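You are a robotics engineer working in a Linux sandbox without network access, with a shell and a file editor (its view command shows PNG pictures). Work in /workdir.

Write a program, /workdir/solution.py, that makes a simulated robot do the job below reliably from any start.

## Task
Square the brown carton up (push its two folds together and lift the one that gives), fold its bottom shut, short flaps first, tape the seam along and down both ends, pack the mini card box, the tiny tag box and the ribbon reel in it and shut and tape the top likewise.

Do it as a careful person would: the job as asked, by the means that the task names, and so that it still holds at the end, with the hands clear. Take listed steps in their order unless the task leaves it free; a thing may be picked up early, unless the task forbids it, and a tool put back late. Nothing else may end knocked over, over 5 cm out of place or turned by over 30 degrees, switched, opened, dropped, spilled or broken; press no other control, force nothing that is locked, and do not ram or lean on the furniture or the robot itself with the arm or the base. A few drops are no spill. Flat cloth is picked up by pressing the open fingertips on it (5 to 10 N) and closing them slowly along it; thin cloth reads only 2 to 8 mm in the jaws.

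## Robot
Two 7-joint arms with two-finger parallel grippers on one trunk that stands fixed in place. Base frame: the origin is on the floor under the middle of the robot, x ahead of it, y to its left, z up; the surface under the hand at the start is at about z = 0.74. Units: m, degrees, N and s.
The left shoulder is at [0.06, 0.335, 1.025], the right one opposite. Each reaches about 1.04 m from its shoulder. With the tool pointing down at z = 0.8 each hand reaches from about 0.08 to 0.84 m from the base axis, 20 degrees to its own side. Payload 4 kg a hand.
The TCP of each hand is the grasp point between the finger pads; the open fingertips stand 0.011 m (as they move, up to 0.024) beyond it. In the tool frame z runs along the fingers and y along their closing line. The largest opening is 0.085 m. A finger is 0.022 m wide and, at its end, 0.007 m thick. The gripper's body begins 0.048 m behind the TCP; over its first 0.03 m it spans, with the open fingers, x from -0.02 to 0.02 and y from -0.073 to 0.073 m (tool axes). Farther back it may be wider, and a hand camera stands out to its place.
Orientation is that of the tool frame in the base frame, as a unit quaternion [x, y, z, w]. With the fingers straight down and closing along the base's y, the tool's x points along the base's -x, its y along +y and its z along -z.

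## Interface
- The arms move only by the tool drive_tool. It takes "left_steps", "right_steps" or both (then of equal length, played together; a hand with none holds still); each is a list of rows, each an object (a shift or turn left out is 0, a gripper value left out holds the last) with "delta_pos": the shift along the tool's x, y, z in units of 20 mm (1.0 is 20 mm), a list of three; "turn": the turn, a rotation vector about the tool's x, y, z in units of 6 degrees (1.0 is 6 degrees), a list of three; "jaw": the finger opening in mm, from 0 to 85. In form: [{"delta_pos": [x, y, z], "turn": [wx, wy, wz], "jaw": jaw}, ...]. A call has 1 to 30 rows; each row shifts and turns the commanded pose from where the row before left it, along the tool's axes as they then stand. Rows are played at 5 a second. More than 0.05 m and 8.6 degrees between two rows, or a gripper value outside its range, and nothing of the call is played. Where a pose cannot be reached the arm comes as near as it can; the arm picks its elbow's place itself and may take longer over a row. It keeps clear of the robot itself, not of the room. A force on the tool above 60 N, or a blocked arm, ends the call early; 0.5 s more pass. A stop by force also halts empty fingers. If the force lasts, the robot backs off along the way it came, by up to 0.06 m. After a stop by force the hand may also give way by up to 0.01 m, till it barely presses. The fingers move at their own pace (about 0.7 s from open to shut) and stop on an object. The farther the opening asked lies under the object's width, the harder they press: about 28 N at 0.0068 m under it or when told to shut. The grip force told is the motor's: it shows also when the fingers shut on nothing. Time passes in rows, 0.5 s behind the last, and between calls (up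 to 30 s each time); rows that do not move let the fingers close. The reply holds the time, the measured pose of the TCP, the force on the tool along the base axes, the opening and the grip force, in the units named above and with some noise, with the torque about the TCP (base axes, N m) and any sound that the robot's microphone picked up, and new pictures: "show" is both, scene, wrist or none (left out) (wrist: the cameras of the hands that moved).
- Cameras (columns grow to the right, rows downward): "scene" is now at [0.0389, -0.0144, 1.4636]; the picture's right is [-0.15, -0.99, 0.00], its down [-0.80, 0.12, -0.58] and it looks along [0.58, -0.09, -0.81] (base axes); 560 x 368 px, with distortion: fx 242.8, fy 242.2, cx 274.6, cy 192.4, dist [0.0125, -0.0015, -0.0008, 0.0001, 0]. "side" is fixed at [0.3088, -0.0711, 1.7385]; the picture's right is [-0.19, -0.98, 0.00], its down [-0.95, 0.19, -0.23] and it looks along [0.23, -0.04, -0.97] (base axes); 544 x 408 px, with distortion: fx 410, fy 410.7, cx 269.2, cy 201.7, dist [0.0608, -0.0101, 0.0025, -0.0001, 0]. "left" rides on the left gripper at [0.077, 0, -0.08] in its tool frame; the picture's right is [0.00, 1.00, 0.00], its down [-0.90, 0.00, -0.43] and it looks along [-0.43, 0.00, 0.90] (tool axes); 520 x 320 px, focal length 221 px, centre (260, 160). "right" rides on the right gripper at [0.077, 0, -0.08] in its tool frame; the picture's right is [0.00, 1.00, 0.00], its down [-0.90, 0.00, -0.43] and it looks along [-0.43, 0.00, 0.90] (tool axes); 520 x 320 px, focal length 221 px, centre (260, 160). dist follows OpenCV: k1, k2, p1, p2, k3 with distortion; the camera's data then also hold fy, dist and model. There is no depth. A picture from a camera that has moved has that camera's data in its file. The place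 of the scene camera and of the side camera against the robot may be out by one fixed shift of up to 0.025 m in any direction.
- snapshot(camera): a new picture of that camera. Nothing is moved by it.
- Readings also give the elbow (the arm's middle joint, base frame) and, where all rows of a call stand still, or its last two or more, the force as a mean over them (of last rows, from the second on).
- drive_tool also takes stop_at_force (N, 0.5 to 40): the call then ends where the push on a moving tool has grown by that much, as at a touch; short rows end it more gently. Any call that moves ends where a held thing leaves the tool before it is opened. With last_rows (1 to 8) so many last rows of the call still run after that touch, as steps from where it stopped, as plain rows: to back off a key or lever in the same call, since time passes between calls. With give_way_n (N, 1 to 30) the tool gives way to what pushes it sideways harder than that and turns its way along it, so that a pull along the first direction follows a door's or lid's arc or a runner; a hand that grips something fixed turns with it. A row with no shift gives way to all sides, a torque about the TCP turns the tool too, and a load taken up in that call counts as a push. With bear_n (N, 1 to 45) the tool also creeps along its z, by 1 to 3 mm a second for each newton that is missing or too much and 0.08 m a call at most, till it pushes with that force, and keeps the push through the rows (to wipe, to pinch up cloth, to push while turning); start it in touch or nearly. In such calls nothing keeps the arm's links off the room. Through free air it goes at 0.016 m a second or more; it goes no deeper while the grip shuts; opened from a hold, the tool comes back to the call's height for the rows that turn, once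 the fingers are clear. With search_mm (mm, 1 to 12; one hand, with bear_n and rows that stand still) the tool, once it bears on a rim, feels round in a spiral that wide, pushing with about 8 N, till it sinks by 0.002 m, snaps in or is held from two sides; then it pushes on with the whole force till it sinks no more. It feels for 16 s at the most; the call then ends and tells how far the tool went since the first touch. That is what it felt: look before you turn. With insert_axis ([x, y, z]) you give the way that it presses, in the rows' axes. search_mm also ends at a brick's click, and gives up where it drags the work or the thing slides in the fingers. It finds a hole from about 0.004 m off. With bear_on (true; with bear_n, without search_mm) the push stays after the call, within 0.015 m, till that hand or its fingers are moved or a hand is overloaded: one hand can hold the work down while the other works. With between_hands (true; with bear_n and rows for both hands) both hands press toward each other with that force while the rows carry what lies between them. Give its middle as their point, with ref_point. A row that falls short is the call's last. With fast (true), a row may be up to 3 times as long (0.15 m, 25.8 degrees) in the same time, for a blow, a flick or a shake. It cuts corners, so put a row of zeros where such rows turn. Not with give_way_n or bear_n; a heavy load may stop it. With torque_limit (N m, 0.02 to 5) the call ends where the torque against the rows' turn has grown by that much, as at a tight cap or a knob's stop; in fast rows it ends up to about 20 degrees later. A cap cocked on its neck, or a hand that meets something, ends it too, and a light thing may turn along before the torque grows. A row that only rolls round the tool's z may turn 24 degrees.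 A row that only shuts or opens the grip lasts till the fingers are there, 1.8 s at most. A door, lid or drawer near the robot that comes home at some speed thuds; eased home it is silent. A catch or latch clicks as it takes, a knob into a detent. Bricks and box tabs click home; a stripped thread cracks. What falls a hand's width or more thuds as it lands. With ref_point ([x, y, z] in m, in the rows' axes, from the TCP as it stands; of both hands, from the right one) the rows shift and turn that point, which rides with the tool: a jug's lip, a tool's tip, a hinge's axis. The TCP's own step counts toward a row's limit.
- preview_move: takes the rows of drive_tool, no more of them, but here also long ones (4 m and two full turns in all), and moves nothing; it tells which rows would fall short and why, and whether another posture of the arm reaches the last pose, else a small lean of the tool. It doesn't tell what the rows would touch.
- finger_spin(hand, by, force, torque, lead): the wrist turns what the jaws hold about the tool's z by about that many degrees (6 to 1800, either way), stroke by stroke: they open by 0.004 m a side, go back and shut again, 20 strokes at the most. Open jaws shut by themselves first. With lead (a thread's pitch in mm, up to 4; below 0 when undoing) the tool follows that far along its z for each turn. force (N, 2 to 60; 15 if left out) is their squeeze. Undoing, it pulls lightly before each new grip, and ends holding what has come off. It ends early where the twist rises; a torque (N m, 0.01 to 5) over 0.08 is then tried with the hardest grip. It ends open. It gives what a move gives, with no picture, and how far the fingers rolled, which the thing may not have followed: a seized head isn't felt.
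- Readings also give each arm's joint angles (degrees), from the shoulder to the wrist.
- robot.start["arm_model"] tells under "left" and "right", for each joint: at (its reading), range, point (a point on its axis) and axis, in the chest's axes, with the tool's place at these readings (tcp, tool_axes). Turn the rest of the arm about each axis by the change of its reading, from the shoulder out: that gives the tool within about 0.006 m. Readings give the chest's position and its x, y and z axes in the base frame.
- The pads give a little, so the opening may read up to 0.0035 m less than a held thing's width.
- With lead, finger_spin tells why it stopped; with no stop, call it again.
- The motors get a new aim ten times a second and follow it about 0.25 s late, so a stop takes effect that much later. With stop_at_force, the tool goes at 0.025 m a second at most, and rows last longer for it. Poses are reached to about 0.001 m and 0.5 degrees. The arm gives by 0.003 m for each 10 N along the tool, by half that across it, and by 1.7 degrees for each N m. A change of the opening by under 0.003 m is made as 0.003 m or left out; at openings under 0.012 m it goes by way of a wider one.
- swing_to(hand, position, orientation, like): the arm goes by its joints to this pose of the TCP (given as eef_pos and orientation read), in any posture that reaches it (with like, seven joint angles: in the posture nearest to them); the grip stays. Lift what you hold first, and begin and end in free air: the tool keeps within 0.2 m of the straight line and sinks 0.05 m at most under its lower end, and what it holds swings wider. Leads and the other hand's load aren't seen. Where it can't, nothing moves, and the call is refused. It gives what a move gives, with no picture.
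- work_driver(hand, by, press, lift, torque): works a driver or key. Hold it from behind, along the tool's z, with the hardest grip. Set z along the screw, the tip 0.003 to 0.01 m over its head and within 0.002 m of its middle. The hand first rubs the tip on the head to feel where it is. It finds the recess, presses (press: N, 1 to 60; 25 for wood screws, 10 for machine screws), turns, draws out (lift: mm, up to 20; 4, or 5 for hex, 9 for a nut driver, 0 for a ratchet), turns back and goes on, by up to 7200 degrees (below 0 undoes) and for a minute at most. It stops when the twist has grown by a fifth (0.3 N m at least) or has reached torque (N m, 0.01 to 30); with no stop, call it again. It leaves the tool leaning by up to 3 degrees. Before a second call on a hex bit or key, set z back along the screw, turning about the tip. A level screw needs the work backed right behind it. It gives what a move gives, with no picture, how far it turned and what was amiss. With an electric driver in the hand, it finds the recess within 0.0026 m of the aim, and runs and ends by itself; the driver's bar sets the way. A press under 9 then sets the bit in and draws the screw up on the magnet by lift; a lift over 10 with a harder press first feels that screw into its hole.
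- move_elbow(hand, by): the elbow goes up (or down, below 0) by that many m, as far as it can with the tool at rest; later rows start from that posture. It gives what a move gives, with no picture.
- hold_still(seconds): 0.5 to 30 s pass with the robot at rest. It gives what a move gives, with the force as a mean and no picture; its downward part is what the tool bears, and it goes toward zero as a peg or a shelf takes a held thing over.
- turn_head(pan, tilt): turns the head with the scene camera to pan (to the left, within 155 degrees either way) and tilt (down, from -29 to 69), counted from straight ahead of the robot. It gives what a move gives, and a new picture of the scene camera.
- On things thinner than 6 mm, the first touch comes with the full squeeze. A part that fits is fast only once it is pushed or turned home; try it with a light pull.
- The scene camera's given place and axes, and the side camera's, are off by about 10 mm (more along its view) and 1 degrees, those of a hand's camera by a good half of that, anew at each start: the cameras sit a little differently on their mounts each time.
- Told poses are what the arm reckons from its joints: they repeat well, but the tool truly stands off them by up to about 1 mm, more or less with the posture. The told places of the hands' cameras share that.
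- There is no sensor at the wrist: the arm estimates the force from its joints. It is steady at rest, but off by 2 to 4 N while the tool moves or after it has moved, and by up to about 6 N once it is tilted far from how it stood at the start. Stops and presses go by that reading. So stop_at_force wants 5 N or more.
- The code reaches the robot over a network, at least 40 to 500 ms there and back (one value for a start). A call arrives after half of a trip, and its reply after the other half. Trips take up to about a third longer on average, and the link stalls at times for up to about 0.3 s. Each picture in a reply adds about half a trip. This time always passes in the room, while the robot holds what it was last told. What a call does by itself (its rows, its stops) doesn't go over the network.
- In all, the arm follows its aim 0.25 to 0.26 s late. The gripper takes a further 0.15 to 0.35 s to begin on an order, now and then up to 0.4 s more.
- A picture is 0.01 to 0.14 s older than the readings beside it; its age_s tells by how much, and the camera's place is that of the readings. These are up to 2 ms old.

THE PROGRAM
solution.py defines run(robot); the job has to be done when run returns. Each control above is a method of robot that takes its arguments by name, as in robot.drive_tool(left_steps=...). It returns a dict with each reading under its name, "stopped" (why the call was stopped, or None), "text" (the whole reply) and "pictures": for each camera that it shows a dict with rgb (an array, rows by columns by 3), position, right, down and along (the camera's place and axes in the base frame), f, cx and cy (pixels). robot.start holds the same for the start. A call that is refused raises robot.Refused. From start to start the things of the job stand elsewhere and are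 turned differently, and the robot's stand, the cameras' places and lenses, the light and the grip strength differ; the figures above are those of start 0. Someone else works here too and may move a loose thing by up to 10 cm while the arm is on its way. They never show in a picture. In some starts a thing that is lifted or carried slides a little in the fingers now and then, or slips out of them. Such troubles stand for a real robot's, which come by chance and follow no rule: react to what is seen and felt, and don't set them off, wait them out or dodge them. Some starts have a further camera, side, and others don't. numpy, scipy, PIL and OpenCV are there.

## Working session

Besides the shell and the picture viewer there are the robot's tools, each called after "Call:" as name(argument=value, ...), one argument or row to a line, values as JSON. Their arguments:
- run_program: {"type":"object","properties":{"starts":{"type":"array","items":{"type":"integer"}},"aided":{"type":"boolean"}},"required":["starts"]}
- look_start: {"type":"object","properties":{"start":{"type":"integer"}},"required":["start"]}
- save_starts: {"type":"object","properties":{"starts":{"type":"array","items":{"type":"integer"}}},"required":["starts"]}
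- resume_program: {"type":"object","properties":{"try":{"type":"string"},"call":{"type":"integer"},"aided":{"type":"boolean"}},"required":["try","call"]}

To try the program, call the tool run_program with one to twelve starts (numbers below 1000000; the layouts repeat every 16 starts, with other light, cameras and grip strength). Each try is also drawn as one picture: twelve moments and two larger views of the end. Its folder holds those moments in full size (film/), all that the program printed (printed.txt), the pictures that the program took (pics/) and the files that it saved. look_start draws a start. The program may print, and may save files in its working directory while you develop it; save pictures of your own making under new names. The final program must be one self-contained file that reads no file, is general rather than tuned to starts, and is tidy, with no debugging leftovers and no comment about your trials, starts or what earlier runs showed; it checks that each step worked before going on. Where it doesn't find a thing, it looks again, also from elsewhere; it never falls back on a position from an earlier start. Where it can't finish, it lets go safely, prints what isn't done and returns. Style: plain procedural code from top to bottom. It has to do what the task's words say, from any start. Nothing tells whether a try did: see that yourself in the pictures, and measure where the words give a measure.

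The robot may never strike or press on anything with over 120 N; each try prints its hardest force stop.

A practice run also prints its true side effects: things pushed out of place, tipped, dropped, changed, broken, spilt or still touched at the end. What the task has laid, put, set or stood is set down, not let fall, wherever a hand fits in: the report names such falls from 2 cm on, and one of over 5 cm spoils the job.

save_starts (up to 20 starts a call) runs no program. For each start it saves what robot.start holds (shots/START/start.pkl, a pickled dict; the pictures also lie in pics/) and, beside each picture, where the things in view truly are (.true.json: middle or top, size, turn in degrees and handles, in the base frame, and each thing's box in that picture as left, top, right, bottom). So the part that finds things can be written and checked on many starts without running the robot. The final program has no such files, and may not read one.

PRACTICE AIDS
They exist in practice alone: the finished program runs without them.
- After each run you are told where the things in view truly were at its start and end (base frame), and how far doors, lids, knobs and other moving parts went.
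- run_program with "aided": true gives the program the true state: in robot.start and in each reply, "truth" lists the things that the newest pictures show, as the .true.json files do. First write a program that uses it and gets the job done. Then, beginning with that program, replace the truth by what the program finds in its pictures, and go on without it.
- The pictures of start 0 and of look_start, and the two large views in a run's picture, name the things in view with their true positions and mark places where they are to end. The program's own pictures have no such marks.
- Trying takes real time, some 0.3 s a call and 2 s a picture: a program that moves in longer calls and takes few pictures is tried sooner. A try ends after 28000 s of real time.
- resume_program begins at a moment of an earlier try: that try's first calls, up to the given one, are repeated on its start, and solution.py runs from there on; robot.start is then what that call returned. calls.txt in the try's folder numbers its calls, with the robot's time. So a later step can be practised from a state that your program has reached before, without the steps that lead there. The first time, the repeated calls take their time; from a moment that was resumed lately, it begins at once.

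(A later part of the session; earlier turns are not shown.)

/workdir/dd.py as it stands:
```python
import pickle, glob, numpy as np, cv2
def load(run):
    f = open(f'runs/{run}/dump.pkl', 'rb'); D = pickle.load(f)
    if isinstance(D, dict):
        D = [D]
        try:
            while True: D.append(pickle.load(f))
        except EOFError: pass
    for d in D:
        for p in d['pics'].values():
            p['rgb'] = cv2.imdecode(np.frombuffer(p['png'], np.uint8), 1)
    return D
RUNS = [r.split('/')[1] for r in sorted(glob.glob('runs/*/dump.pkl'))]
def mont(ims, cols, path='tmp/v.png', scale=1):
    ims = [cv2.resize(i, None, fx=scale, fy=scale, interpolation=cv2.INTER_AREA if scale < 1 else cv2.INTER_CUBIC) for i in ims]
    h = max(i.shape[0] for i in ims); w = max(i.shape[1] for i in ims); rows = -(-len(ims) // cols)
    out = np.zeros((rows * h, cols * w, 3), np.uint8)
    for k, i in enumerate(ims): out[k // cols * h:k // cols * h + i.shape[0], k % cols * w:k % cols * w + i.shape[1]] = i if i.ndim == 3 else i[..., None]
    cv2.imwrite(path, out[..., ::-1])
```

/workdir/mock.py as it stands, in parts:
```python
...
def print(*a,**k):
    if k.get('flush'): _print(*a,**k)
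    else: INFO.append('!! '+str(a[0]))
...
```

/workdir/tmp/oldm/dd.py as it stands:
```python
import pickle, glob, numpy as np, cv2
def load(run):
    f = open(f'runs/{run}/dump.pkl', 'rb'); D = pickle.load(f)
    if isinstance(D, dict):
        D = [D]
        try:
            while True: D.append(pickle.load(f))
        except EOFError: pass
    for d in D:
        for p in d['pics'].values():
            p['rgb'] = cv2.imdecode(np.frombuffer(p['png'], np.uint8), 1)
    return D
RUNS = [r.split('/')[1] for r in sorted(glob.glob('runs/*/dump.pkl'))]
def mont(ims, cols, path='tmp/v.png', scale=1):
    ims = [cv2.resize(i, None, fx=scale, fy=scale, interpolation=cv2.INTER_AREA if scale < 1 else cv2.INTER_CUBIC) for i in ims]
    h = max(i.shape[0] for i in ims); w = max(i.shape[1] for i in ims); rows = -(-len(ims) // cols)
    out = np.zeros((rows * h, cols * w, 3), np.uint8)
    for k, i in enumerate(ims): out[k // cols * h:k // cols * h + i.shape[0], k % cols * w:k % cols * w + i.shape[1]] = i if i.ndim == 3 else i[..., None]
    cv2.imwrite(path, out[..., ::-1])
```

View /workdir/runs/059_start495/film.png

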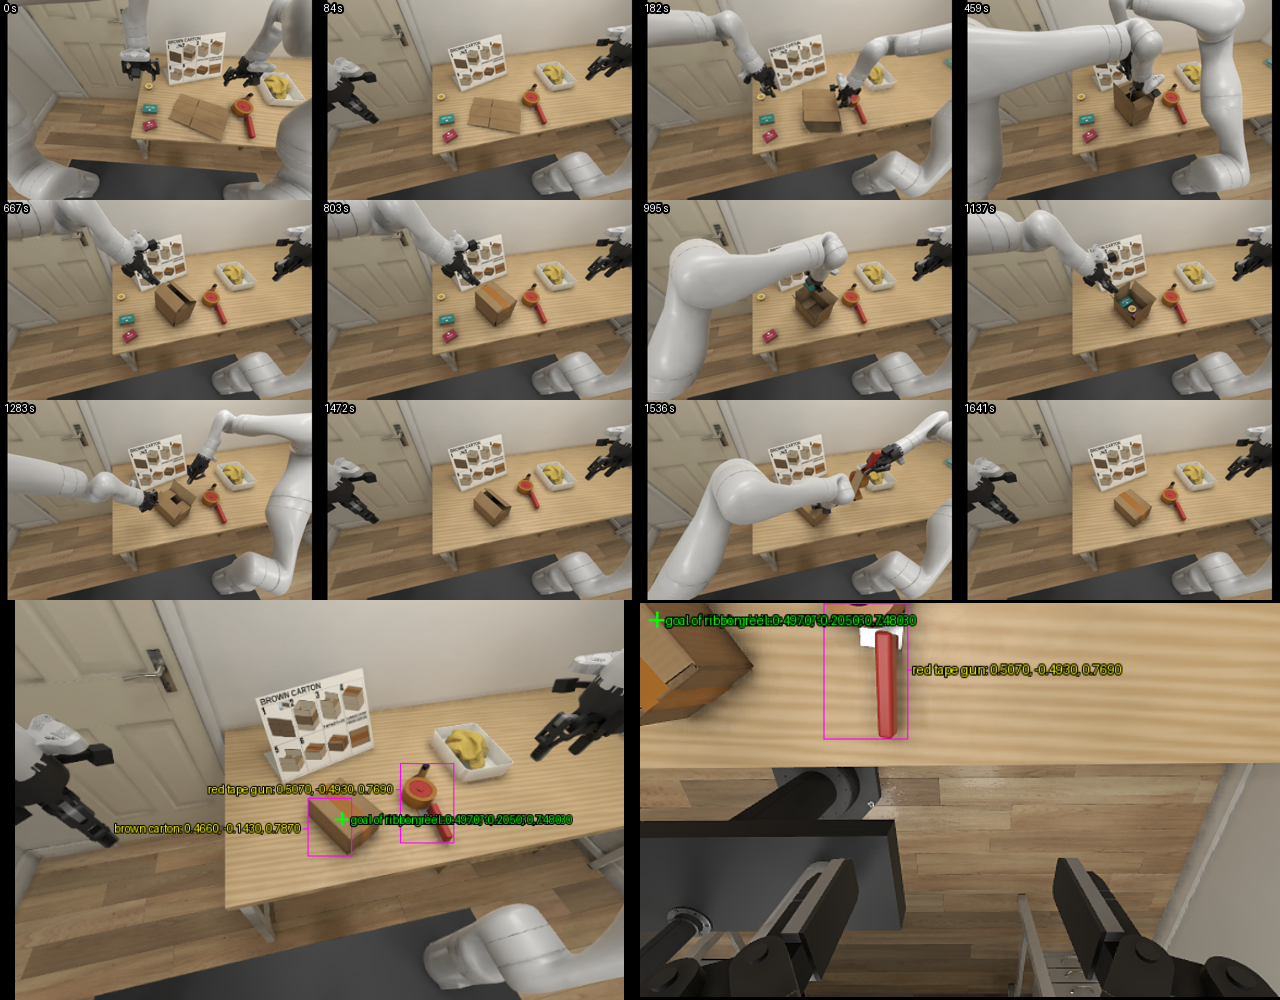

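```bash
cd /workdir; cat > e18.py <<'E'
import cv2
from dd import mont
P='runs/059_start495/pics/'
mont([cv2.putText(cv2.imread(P+n+'.png')[...,::-1].copy(),n,(4,16),0,.5,(255,0,0),1) for n in ('242_right','495_right','507_right','526_right','535_right','559_right')],3)
E
python3 e18.py
cat > tp2.py <<'E'
import sys,glob,json,re,os
import numpy as np,cv2
from dd import mont
def crop(f,c,size,N=200):
    p=json.load(open(f[:-3]+'json')); im=cv2.imread(f)[...,::-1]
    R=np.array([p['right'],p['down'],p['along']]); l=R@(c-np.array(p['position'])); u,v=l[0]/l[2]*p['f']+p['cx'],l[1]/l[2]*p['f']+p['cy']
    s=size*p['f']/l[2]; M=np.array([[N/s,0,N/2-u*N/s],[0,N/s,N/2-v*N/s]])
    return cv2.warpAffine(im,M,(N,N),flags=cv2.INTER_CUBIC)
PLACE={2:(.485,-.175),7:(.455,-.12),8:(.47,-.135),10:(.445,-.15)}
ims=[]
for r in sorted(glob.glob('runs/%s_*'%sys.argv[1])):
    F=sorted(glob.glob(r+'/pics/*.png')); cams=[os.path.basename(f)[4:-4] for f in F]; s=int(r.split('start')[1]); c=PLACE.get(s%16,(.495,-.205))
    # after a taping: right, right, right, then scene + left
    K=[i for i in range(3,len(F)-1) if cams[i-3:i+2]==['right']*3+['scene','left'] and cams[i-5:i-3]==['scene','left'] and cams[i-7:i-5]==['scene','left']]
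    for k,z in ((K[0],.88),(K[-1],.815)):
        ims+=[crop(F[k],np.array([*c,z]),.28),crop(F[k+1],np.array([*c,z]),.30)]
    cv2.putText(ims[-4],str(s),(2,14),0,.5,(255,255,255),1); print(s,[os.path.basename(F[k]) for k in K],os.path.basename(F[-1]))
mont(ims,8,'tmp/w.png')
E
python3 tp2.py 059
```

```text
480 ['236_scene.png', '474_scene.png'] 475_left.png
482 ['242_scene.png', '496_scene.png'] 497_left.png
484 ['254_scene.png', '497_scene.png'] 498_left.png
485 ['329_scene.png', '564_scene.png'] 565_left.png
487 ['235_scene.png', '474_scene.png'] 475_left.png
488 ['228_scene.png', '484_scene.png'] 485_left.png
489 ['522_scene.png'] 523_left.png
490 ['250_scene.png', '481_scene.png'] 482_left.png
492 ['257_scene.png', '508_scene.png'] 509_left.png
493 ['265_scene.png', '499_scene.png'] 500_left.png
494 ['266_scene.png', '500_scene.png'] 501_left.png
495 ['288_scene.png', '605_scene.png'] 606_left.png
```

View /workdir/tmp/v.png

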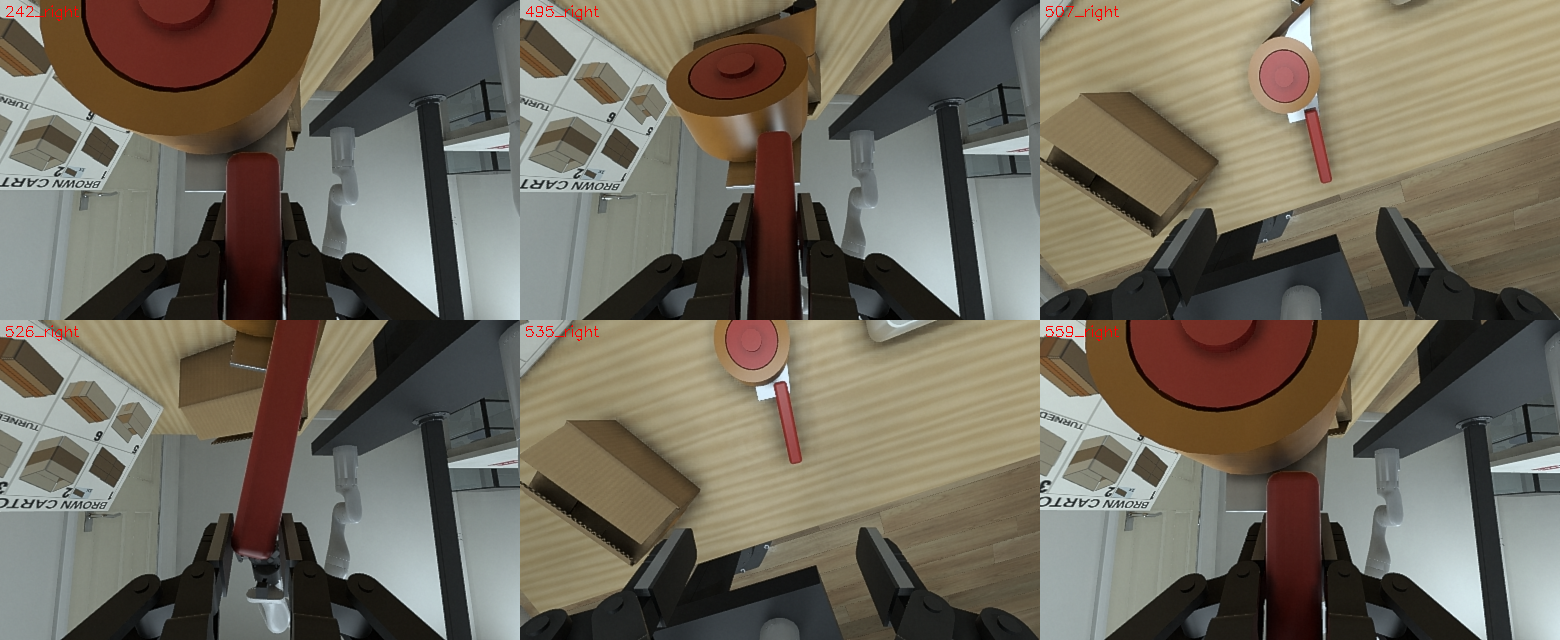

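View /workdir/tmp/w.png

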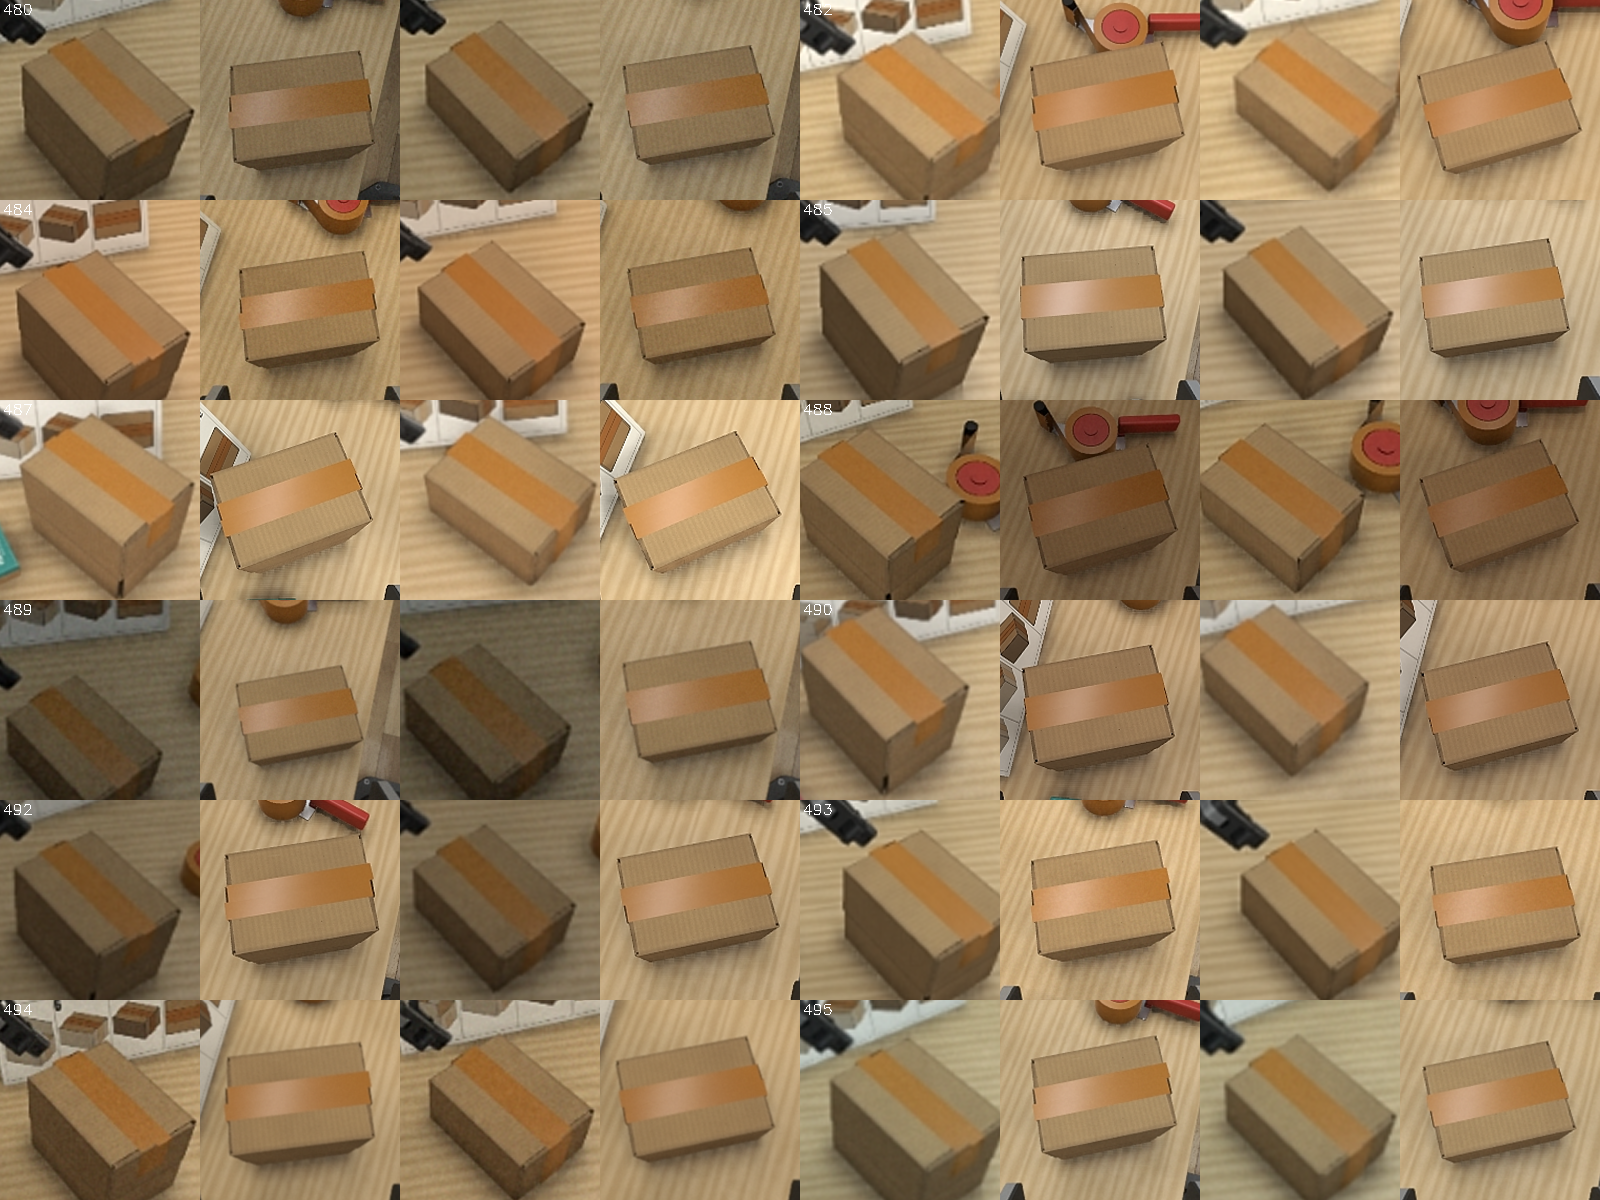

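```bash
cd /workdir; ls runs/059_start489/pics | grep png | tr '\n' ' ' | cut -c560-1100; cat runs/059_start489/printed.txt; echo; ls runs/059_start485/pics | grep png | tr '\n' ' ' | cut -c560-1300
```

```text
79_scene.png 180_left.png 181_right.png 194_scene.png 195_left.png 197_right.png 199_right.png 209_right.png 212_scene.png 213_left.png 215_scene.png 216_left.png 218_right.png 233_right.png 250_right.png 255_scene.png 257_right.png 261_scene.png 262_left.png 264_right.png 268_right.png 284_right.png 287_scene.png 288_left.png 291_scene.png 292_left.png 293_right.png 310_scene.png 311_left.png 317_scene.png 318_left.png 319_right.png 330_scene.png 331_left.png 335_left.png 337_left.png 344_scene.png 345_left.png 356_scene.png 357_left.

73_scene.png 174_left.png 175_right.png 188_scene.png 189_left.png 191_right.png 195_right.png 206_scene.png 207_left.png 209_right.png 212_scene.png 214_right.png 230_right.png 233_scene.png 235_right.png 250_right.png 254_right.png 266_scene.png 267_left.png 269_right.png 272_scene.png 274_right.png 276_right.png 284_right.png 286_scene.png 287_left.png 289_scene.png 290_left.png 292_right.png 304_right.png 322_right.png 329_scene.png 330_left.png 333_scene.png 334_left.png 335_right.png 352_scene.png 353_left.png 359_scene.png 360_left.png 361_right.png 372_scene.png 373_left.png 375_left.png 377_left.png 386_scene.png 387_left.png 398_scene.png 399_left.png 401_left.png 403_left.png 410_scene.png 411_left.png 420_scene.png 421_
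```

```bash
cd /workdir; cat > e18.py <<'E'
import cv2
from dd import mont
P='runs/059_start489/pics/'
mont([cv2.putText(cv2.imread(P+n+'.png')[...,::-1].copy(),n,(4,16),0,.5,(255,0,0),1) for n in ('233_right','250_right','255_scene','262_left','264_right','284_right')],3)
E
python3 e18.py
```

```text
(no output)
```

View /workdir/tmp/v.png

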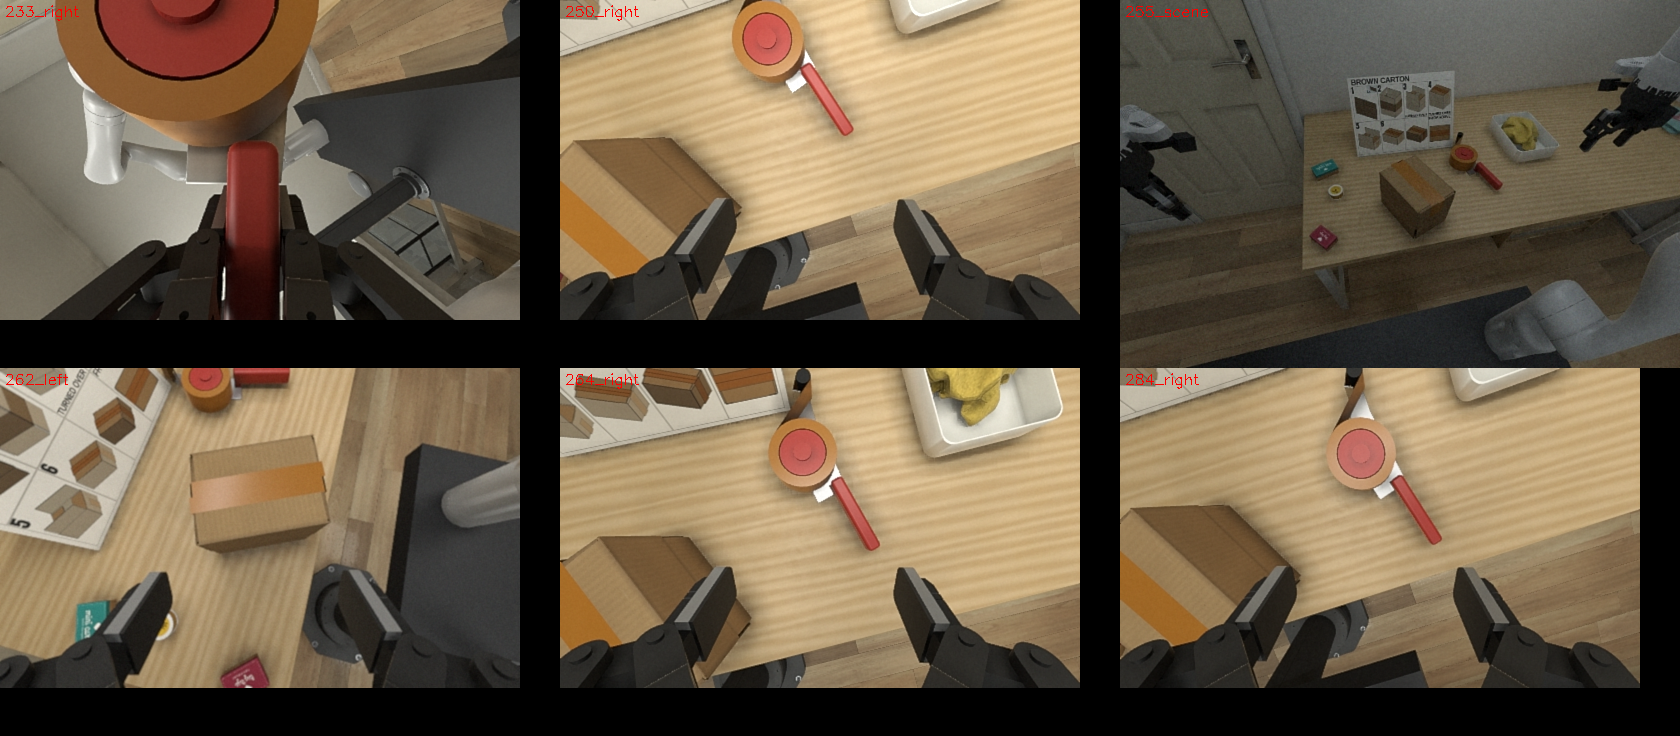

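```bash
cd /workdir; ls; cmp solution.py old/ctx16b/solution.py && echo same; wc -l solution.py p1_move.py p2a.py p2b.py p3_job.py
```

```text
box.py
clr.py
dd.py
devarm.py
devdrop.py
devlog.py
devstage.py
devtape.py
devtest.py
devtest2.py
devtruth.py
dry.py
dv.py
e1.py
e10.py
e11.py
e12.py
e13.py
e14.py
e15.py
e16.py
e17.py
e18.py
e2.py
e3.py
e4.py
e5.py
e6.py
e7.py
e8.py
e9.py
ed.py
ed2.py
flap.py
flip.py
g1.py
g2.py
g3.py
g4.py
g5.py
g6.py
g7.py
g8.py
g9.py
gun0.py
gun1.py
k1.py
k10.py
k11.py
k2.py
k3.py
k4.py
k5.py
k6.py
k7.py
k8.py
k9.py
kin.py
lg.sh
lib0.py
log.txt
m2.py
m3.py
m4.py
m5.py
m6.py
m7.py
m8.py
m9.py
mk.sh
mk_all.sh
mkt.sh
mock.py
mont.py
off.py
old
p1_move.py
p2_stub.py
p2a.py
p2b.py
p3_job.py
pics
probe.py
rs.py
runs
shots
sl.py
solution.py
sq.py
st.py
start0
summ.py
t1.py
t10.py
t11.py
t12.py
t13.py
t14.py
t2.py
t3.py
t4.py
t5.py
t6.py
t7.py
t8.py
t9.py
tape.py
tape4.py
tmp
tp.py
tp2.py
unused.py
v1.py
v2.py
v3.py
v4.py
vdev.py
vt.py
x1.py
same
  2103 solution.py
   428 p1_move.py
   394 p2a.py
   339 p2b.py
   942 p3_job.py
  4206 total
```

```bash
cd /workdir; grep -n "^def " solution.py
```

```text
62:def vec(*numbers):
66:def at_height(point, z):
70:def unit(v):
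74:def about(axis, angle):
78:def yawed(angle):
82:def pitched(angle):
86:def heading(angle):
90:def sin(angle):
94:def cos(angle):
98:def wrapped(angle, period=360):
102:def angle_between(first, second):
106:def same_place(a, b, shift, turn, period=360):
110:def between(a, b, share):
115:def rows_needed(a, b, step, turn):
119:def in_steps(way, step, turn):
125:def shifted(pose, by):
129:def hand_axes(camera_side, lean_side=None, lean=0):
135:def tip_length(gap):
140:def touching(point, normal, axes, gap=0):
148:def load_arms(start):
159:def shoulder(hand):
163:def forward(hand, joints):
176:def inverse(hand, pose, joints, easing=0):
200:def follow(hand, joints, way):
214:def merit(hand, joints, approach, way):
224:def postures(hand, pose):
237:def note(reply):
243:def reading(hand, name):
247:def measured(hand):
251:def aimed(hand):
255:def gap(hand):
259:def check_loads():
266:def wait(seconds):
273:def heard(sound):
277:def row(a, b):
285:def go(ways, step=0.04, turn=8.0, feel=None, loosely=False):
316:def fell_short(hand, pose):
321:def move(hand, *way, **options):
325:def move_both(pose_of, stations, **options):
330:def set_jaws(hand, opening):
334:def settle(hand):
342:def wrench(hand):
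346:def push_at(hand, point, normal, unloaded):
353:def raised(hand, pose, height=SWING_HEIGHT):
362:def direct_way(hand, pose, height):
366:def best_posture(hand, way, height=SWING_HEIGHT):
378:def reach(hand, way, height=SWING_HEIGHT):
393:def first_in_reach(hand, options):
398:def swing(hand, pose, posture):
415:def park(hand):
423:def viewpoint(hand, target, distance, turn=0):
433:def snapshot(camera):
437:def look(*cameras):
441:def prepared(camera, picture, masked=True):
460:def balls_along(rods):
466:def own_balls(opening):
478:def hand_balls(position, axes, opening=30):
483:def robot_balls():
491:def line_maps(rgb):
512:def camera_pose(view, mounts=None):
519:def project(view, points, mounts=None):
525:def pixel_index(view, pixels):
534:def prism(outline, thickness):
538:def block(low, high):
543:def drum(centre, radius, low, high):
547:def placed(shape, position, axes):
551:def rim_height(box):
555:def box_frame(box):
560:def carton_pose(box):
567:def carton_shape(box):
585:def own_shape(name):
598:def thing_pose(thing):
605:def thing_shape(thing):
609:def lies_flat(thing):
613:def faces_of(part):
622:def in_sight(shape, points, eye):
634:def visible_edges(shape, view, spacing=5):
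660:def corners_of(shape):
664:def on_edges(corners, ends, shares):
668:def edge_pixels(view, corners, ends, shares, mounts=None):
678:def evidence(shape, views, mounts=None):
688:def search(shape_of, guess, views, reach_around, yaws, keep=3):
710:def nearest_lines(view, pixels, normals, directions, spread):
724:def fit(shape_of, guess, leeway, views, spreads=(4, 3, 2, 1.5, 1.5)):
755:def support(shape, views):
761:def best_of(shape_of, things, views):
768:def tints_at(view, points):
776:def wood_tint(views):
784:def coloured(views, colour, points, unseen=0.0):
792:def table_top(view):
809:def map_table(view):
820:def table_room(point):
825:def patches(name, fallen):
853:def spot(name, views, cells, fallen=False):
871:def spot_fallen_gun(views, cells):
890:def spot_fallen(name, views, cells):
900:def shows_tape(box, view):
914:def under(box):
919:def free_cells(name):
927:def sharpened(rough, views, turn):
934:def locate_thing(name, views):
947:def look_at(place, hand, distance):
956:def find_thing(name):
977:def look_again(thing, hand):
985:def contents(box, views):
991:def gun_in_hand():
1014:def locate_box(guess, views):
1028:def other_states(box):
1039:def box_viewpoint(hand, box):
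1048:def other_places(box):
1055:def find_box(expected):
1078:def glance(box, *hands):
1091:def pads_shape(_):
1098:def views_round(centre):
1112:def fit_pads(hand, views):
1120:def calibrate(rough, scenes, views, of_fingers):
1143:def survey(pan, tilt):
1166:def clearance(centre, yaw, half_length, half_width, discs):
1172:def lack(room, wanted):
1176:def discs_on(thing, spots):
1180:def footprint(thing):
1188:def off_carton(box, discs):
1192:def loose_things(but=None):
1196:def cramping(way, box):
1208:def squaring_place(flat):
1233:def working_place():
1251:def approach(box, ways):
1258:def slide_flat(flat, middle, yaw):
1277:def square_up(flat):
1323:def square(flat):
1336:def carry(box, start, end, half, rolls, tilts):
1385:def stand_up(box):
1393:def turn_lengthwise(box):
1414:def turn_over(box):
1422:def in_place(box, slack=1):
1428:def put_in_place(box):
1438:def kept_in_place(box, slack=1):
1445:def on_flap(hinge, outward, angle, distance, axes, off=0.0):
1452:def fold_short_flaps(box):
1475:def fold_long_flap(box, hand):
1507:def fold_flaps(box):
1520:def spread_long_flaps(box):
1541:def grip(hand, name, grasp, width, squeeze, leeway=2.2):
1554:def let_go(hand, opening):
1560:def drag(hand, thing, place, box):
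1585:def gun_axes(travel, tilt):
1592:def gun_grasp(gun):
1597:def gun_rest(gun, slant=33):
1603:def gun_passage(box):
1608:def gun_rising(gun):
1614:def gun_leaving(gun):
1619:def gun_way(gun):
1624:def handy(gun, box):
1631:def slid(gun, goal, share):
1637:def sliding_goal(gun, box, turn):
1654:def turn_gun(gun, box):
1699:def handy_gun(box):
1710:def take_gun(gun):
1723:def put_gun_back():
1735:def lift_gun_off(box):
1744:def check_home(gun):
1749:def return_gun(box):
1758:def lay_tape(box, held):
1842:def tape_seam(box):
1856:def grasp_height(name):
1860:def grasp_for(item, box):
1880:def awkwardness(item, place, box):
1888:def move_aside(item, box, options):
1902:def push_reel(item, box):
1920:def lay_flat(item, box):
1946:def pick_up(name, box):
1965:def set_back():
1974:def make_room(box):
1989:def pack(box, name, end):
2021:def withdraw():
2036:def persist(step, done, *details):
2054:def square_carton():
2068:def shut_and_tape():
2075:def pack_things():
2083:def run(robot):
```

```bash
cd /workdir; sed -n 1,61p solution.py; sed -n 275,432p solution.py
```

```text
"""Squares a flat carton up, tapes its bottom, packs three things in it and tapes its top.

Units are m, degrees and N, in the robot's base frame. A pose is (position, rotation matrix) and
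may carry a finger opening in mm as a third member. A way is a list of poses.
"""
import functools
import itertools

import cv2
import numpy as np
from scipy.spatial.transform import Rotation

TABLE = 0.74
CARTON, GUN, REEL = "brown carton", "tape gun", "ribbon reel"
LENGTH, WIDTH, HEIGHT, FLAP, CARD, SLOT = 0.19, 0.135, 0.091, 0.068, 0.0035, 0.003
ITEMS = {"mini card box": (0.09, 0.055, 0.032), "tiny tag box": (0.075, 0.05, 0.028), REEL: (0.052, 0.052, 0.026)}

# The gun's axes: along the handle to the nose, toward the roll, and out of its upper side.
GUN_GRIP = np.array([-0.053, -0.017, -0.002])
GUN_ROLL = np.array([0.0353, 0.01, 0.0])
GUN_ROLLER = np.array([0.1415, -0.0505, 0.0])
GUN_BLADE = np.array([0.1305, -0.0245, 0.0])
GUN_DISCS = ((-0.14, -0.017, 0.016), (-0.10, -0.017, 0.02), (-0.06, -0.017, 0.02), (0.037, 0.0075, 0.058),
             (0.10, -0.03, 0.025), (0.14, -0.05, 0.016))  # x, y and radius; together they cover it
HANDLE_WIDTH, HANDLE_THICKNESS, ROLLER_RADIUS = 0.022, 0.034, 0.012
GUN_SLANT = 34  # by so much the nose hangs down in the fingers
FAR_TAB, NEAR_TAB = 0.058, 0.054  # how far the roller goes down the ends; at the near one the gun gives way some more

# A thing's rest tells by how many degrees it is rolled about its length and has its front end down. After a fall:
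GUN_RESTS = ((180, -4), (-90, 48.5), (-90, -21.6), (90, -7), (-90, 25), (-45, 0), (45, 0), (-45, 35), (-135, 35), (0, 35))

ATTEMPTS = 7
HANDS = ("left", "right")
UP = np.array([0.0, 0.0, 1.0])
DOWN = np.diag([-1.0, 1.0, -1.0])
SWING_HEIGHT = 1.09
GRASP_LEAN = 14
ELBOW = {"left": -15, "right": -65}  # joint 3, as it suits the work
LOWEST_ELBOW = 104  # joint 2, beyond which the elbow comes near the table

DIRECTIONS = 12  # of the lines that are told apart in a picture
CELL = 0.004
GRID = np.dstack(np.meshgrid(np.arange(0.12, 0.92, CELL), np.arange(-1.0, 0.5, CELL), TABLE, indexing="ij"))
# The lowest and highest brightness, red over green and green over blue, as logarithms against the table's wood.
COLOURS = {"card": ((-0.6, -0.02, -0.04), (-0.13, 0.17, 0.2)),
           "white": ((-0.35, -0.3, -0.6), (9, 0.0, -0.12)),
           "teal": ((-9, -9, -0.7), (9, -0.3, 0.1)),
           "crimson": ((-9, 0.08, -9), (9, 9, -0.24)),
           "red": ((-9, 0.3, -0.3), (9, 9, 0.1)),
           "orange": ((-9, 0.08, 0.05), (9, 0.45, 9)),
           "yellow": ((-0.8, -0.15, 0.15), (9, 0.11, 9))}

state = {}


class Trouble(Exception):
    """A move or a look went wrong; the step may be tried again."""


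# ---------------------------------------------------------------- geometry



def row(a, b):
    step = {"delta_pos": (a[1].T @ (b[0] - a[0]) / 0.02).tolist(),
            "turn": (np.degrees(Rotation.from_matrix(a[1].T @ b[1]).as_rotvec()) / 6).tolist()}
    if len(b) > 2:
        step["jaw"] = float(b[2])
    return step


def go(ways, step=0.04, turn=8.0, feel=None, loosely=False):
    """Plays each hand's way, pose for pose together.

    With feel (N) it ends at a touch, and loosely it ends where an arm falls short; it then returns True.
    """
    options, state["sounds"] = {"stop_at_force": feel} if feel else {}, ""
    while all(ways.values()):
        legs = {hand: list(zip([aimed(hand)] + way, way)) for hand, way in ways.items()}
        counts = np.max([[rows_needed(a, b, step, turn) for a, b in leg] for leg in legs.values()], axis=0)
        ways = {hand: [between(a, b, (i + 1) / n) for (a, b), n in zip(leg, counts) for i in range(n)]
                for hand, leg in legs.items()}
        played = min(30, int(counts.sum()))
        rows = {f"{hand}_steps": [row(a, b) for a, b in zip([aimed(hand)] + way, way[:played])]
                for hand, way in ways.items()}
        idle = {hand: (aimed(hand), measured(hand)) for hand in HANDS if hand not in ways}
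        stopped = note(state["robot"].drive_tool(**rows, **options))["stopped"] or ""
        short = [hand for hand, way in ways.items() if fell_short(hand, way[played - 1])]
        state["aim"].update({hand: measured(hand) if stopped or short else way[played - 1][:2] for hand, way in ways.items()})
        state["aim"].update({hand: stood for hand, (_, stood) in idle.items() if stopped})
        check_loads()
        if "left the tool" in stopped:  # Nothing has, but the stop has also ended the other hand's push.
            ways.update({hand: [aim] * int(counts.sum()) for hand, (aim, _) in idle.items()})
            played = int(stopped.split("row ")[1].split()[0].strip(":,")) - 1
        elif (stopped and feel) or (short and loosely and not stopped):
            return True
        elif stopped or short:
            raise Trouble(stopped or f"the {short[0]} arm fell short")
        ways = {hand: way[played:] for hand, way in ways.items()}
    return False


def fell_short(hand, pose):
    position, axes = measured(hand)
    return np.linalg.norm(position - pose[0]) > 0.025 or angle_between(axes, pose[1]) > 7


def move(hand, *way, **options):
    return go({hand: list(way)}, **options)


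def move_both(pose_of, stations, **options):
    """Moves both hands through pose_of(hand, *station) for each station."""
    return go({hand: [pose_of(hand, *station) for station in stations] for hand in HANDS}, **options)


def set_jaws(hand, opening):
    move(hand, (*aimed(hand), opening))


def settle(hand):
    """In free air: makes up for what the hand stands off its aim, as it does after a stop."""
    goal, (position, axes) = aimed(hand), measured(hand)
    if np.linalg.norm(position - goal[0]) > 0.0015 or angle_between(axes, goal[1]) > 0.7:
        state["aim"][hand] = position, axes
        move(hand, goal)


def wrench(hand):
    return np.r_[reading(hand, "force"), reading(hand, "ft_torque")]


def push_at(hand, point, normal, unloaded):
    """How hard the hand, or what it holds, bears on a face at a point."""
    noise = np.repeat((1.2, 0.12), 3)
    pattern = np.r_[normal, np.cross(point - measured(hand)[0], normal)] / noise
    return pattern @ ((wrench(hand) - unloaded) / noise) / (pattern @ pattern)


def raised(hand, pose, height=SWING_HEIGHT):
    """A pose above all that stands on the table, drawn toward the shoulder where the reach asks for it."""
    position = at_height(pose[0], max(pose[0][2], height))
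    wrist = position - 0.31 * pose[1][:, 2] - shoulder(hand)
    span = np.hypot(*wrist[:2])
    room = np.sqrt(max(0.645 ** 2 - wrist[2] ** 2, 0.06))
    return (position + at_height(wrist, 0) * (np.clip(span, 0.24, room) / span - 1), *pose[1:])


def direct_way(hand, pose, height):
    return [raised(hand, aimed(hand), height), raised(hand, pose, height), pose]


def best_posture(hand, way, height=SWING_HEIGHT):
    """The merit of the posture that suits a way best, and that posture (None: the arm goes on as it stands)."""
    joints, arrive = reading(hand, "joint angles"), raised(hand, way[0])
    direct = merit(hand, joints, [aimed(hand), *direct_way(hand, way[0], height)], way)
    options = [(direct + 3 * (direct >= 0), direct, None)]
    if direct < 28:
        for posture in postures(hand, arrive):
            worth = merit(hand, posture, [arrive, way[0]], way)
            options.append((worth - 0.002 * np.abs(posture - joints).sum() * (worth > 2), worth, posture))
    return max(options, key=lambda option: option[0])[1:]


def reach(hand, way, height=SWING_HEIGHT):
    """Brings the hand from above to the way's first pose, in a posture from which it can follow the rest."""
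    worth, posture = best_posture(hand, way, height)
    if worth < 0:
        raise Trouble(f"the {hand} arm can't reach its work")
    if posture is None:
        move(hand, *direct_way(hand, way[0], height))
    else:
        if aimed(hand)[0][2] < SWING_HEIGHT - 0.01:
            move(hand, raised(hand, aimed(hand)), loosely=True)
        swing(hand, raised(hand, way[0]), posture)
        move(hand, way[0])
    settle(hand)


def first_in_reach(hand, options):
    """Of some options (cost, way, ...), the cheapest whose way the arm can follow, or None."""
    return next((option for option in sorted(options, key=lambda option: option[0]) if best_posture(hand, option[1])[0] > 4), None)


def swing(hand, pose, posture):
    """Changes the arm's posture on the way to a pose; the wrist is flipped in stages that keep the hand high."""
    joints = reading(hand, "joint angles")
    flips = abs(posture[4] - joints[4]) > 90
    stages = [joints + (posture - joints) * share for share in (0.33, 0.67) if flips]
    for stage in stages:
        while forward(hand, stage)[0][2] < SWING_HEIGHT - 0.02:
            stage[1] -= 2
    for like, goal in zip(stages + [posture], [forward(hand, stage) for stage in stages] + [pose]):
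        reply = note(state["robot"].swing_to(hand=hand, position=goal[0].tolist(), like=like.tolist(),
                                             orientation=Rotation.from_matrix(goal[1]).as_quat().tolist()))
        state["aim"][hand] = measured(hand) if reply["stopped"] else goal[:2]
        check_loads()
        if reply["stopped"]:
            raise Trouble(reply["stopped"])


def park(hand):
    """Takes the hand to its own side, out of the scene camera's view of the table."""
    if hand == "left":
        reach(hand, [(vec(0.36, 0.30, SWING_HEIGHT), yawed(135) @ DOWN)])
    else:
        reach(hand, [(vec(0.36, -0.60, SWING_HEIGHT), yawed(180) @ DOWN)])


def viewpoint(hand, target, distance, turn=0):
    """A pose that points at a target from above; the camera faces away from the shoulder, then turns."""
    outward = at_height(target - shoulder(hand), 0)
    lean = np.clip(130 * (np.linalg.norm(outward) - 0.40), -15, 32)
    axes = hand_axes(yawed(turn) @ unit(outward), -unit(outward), lean)
    return target - distance * axes[:, 2], axes, 85


# ---------------------------------------------------------------- pictures
```

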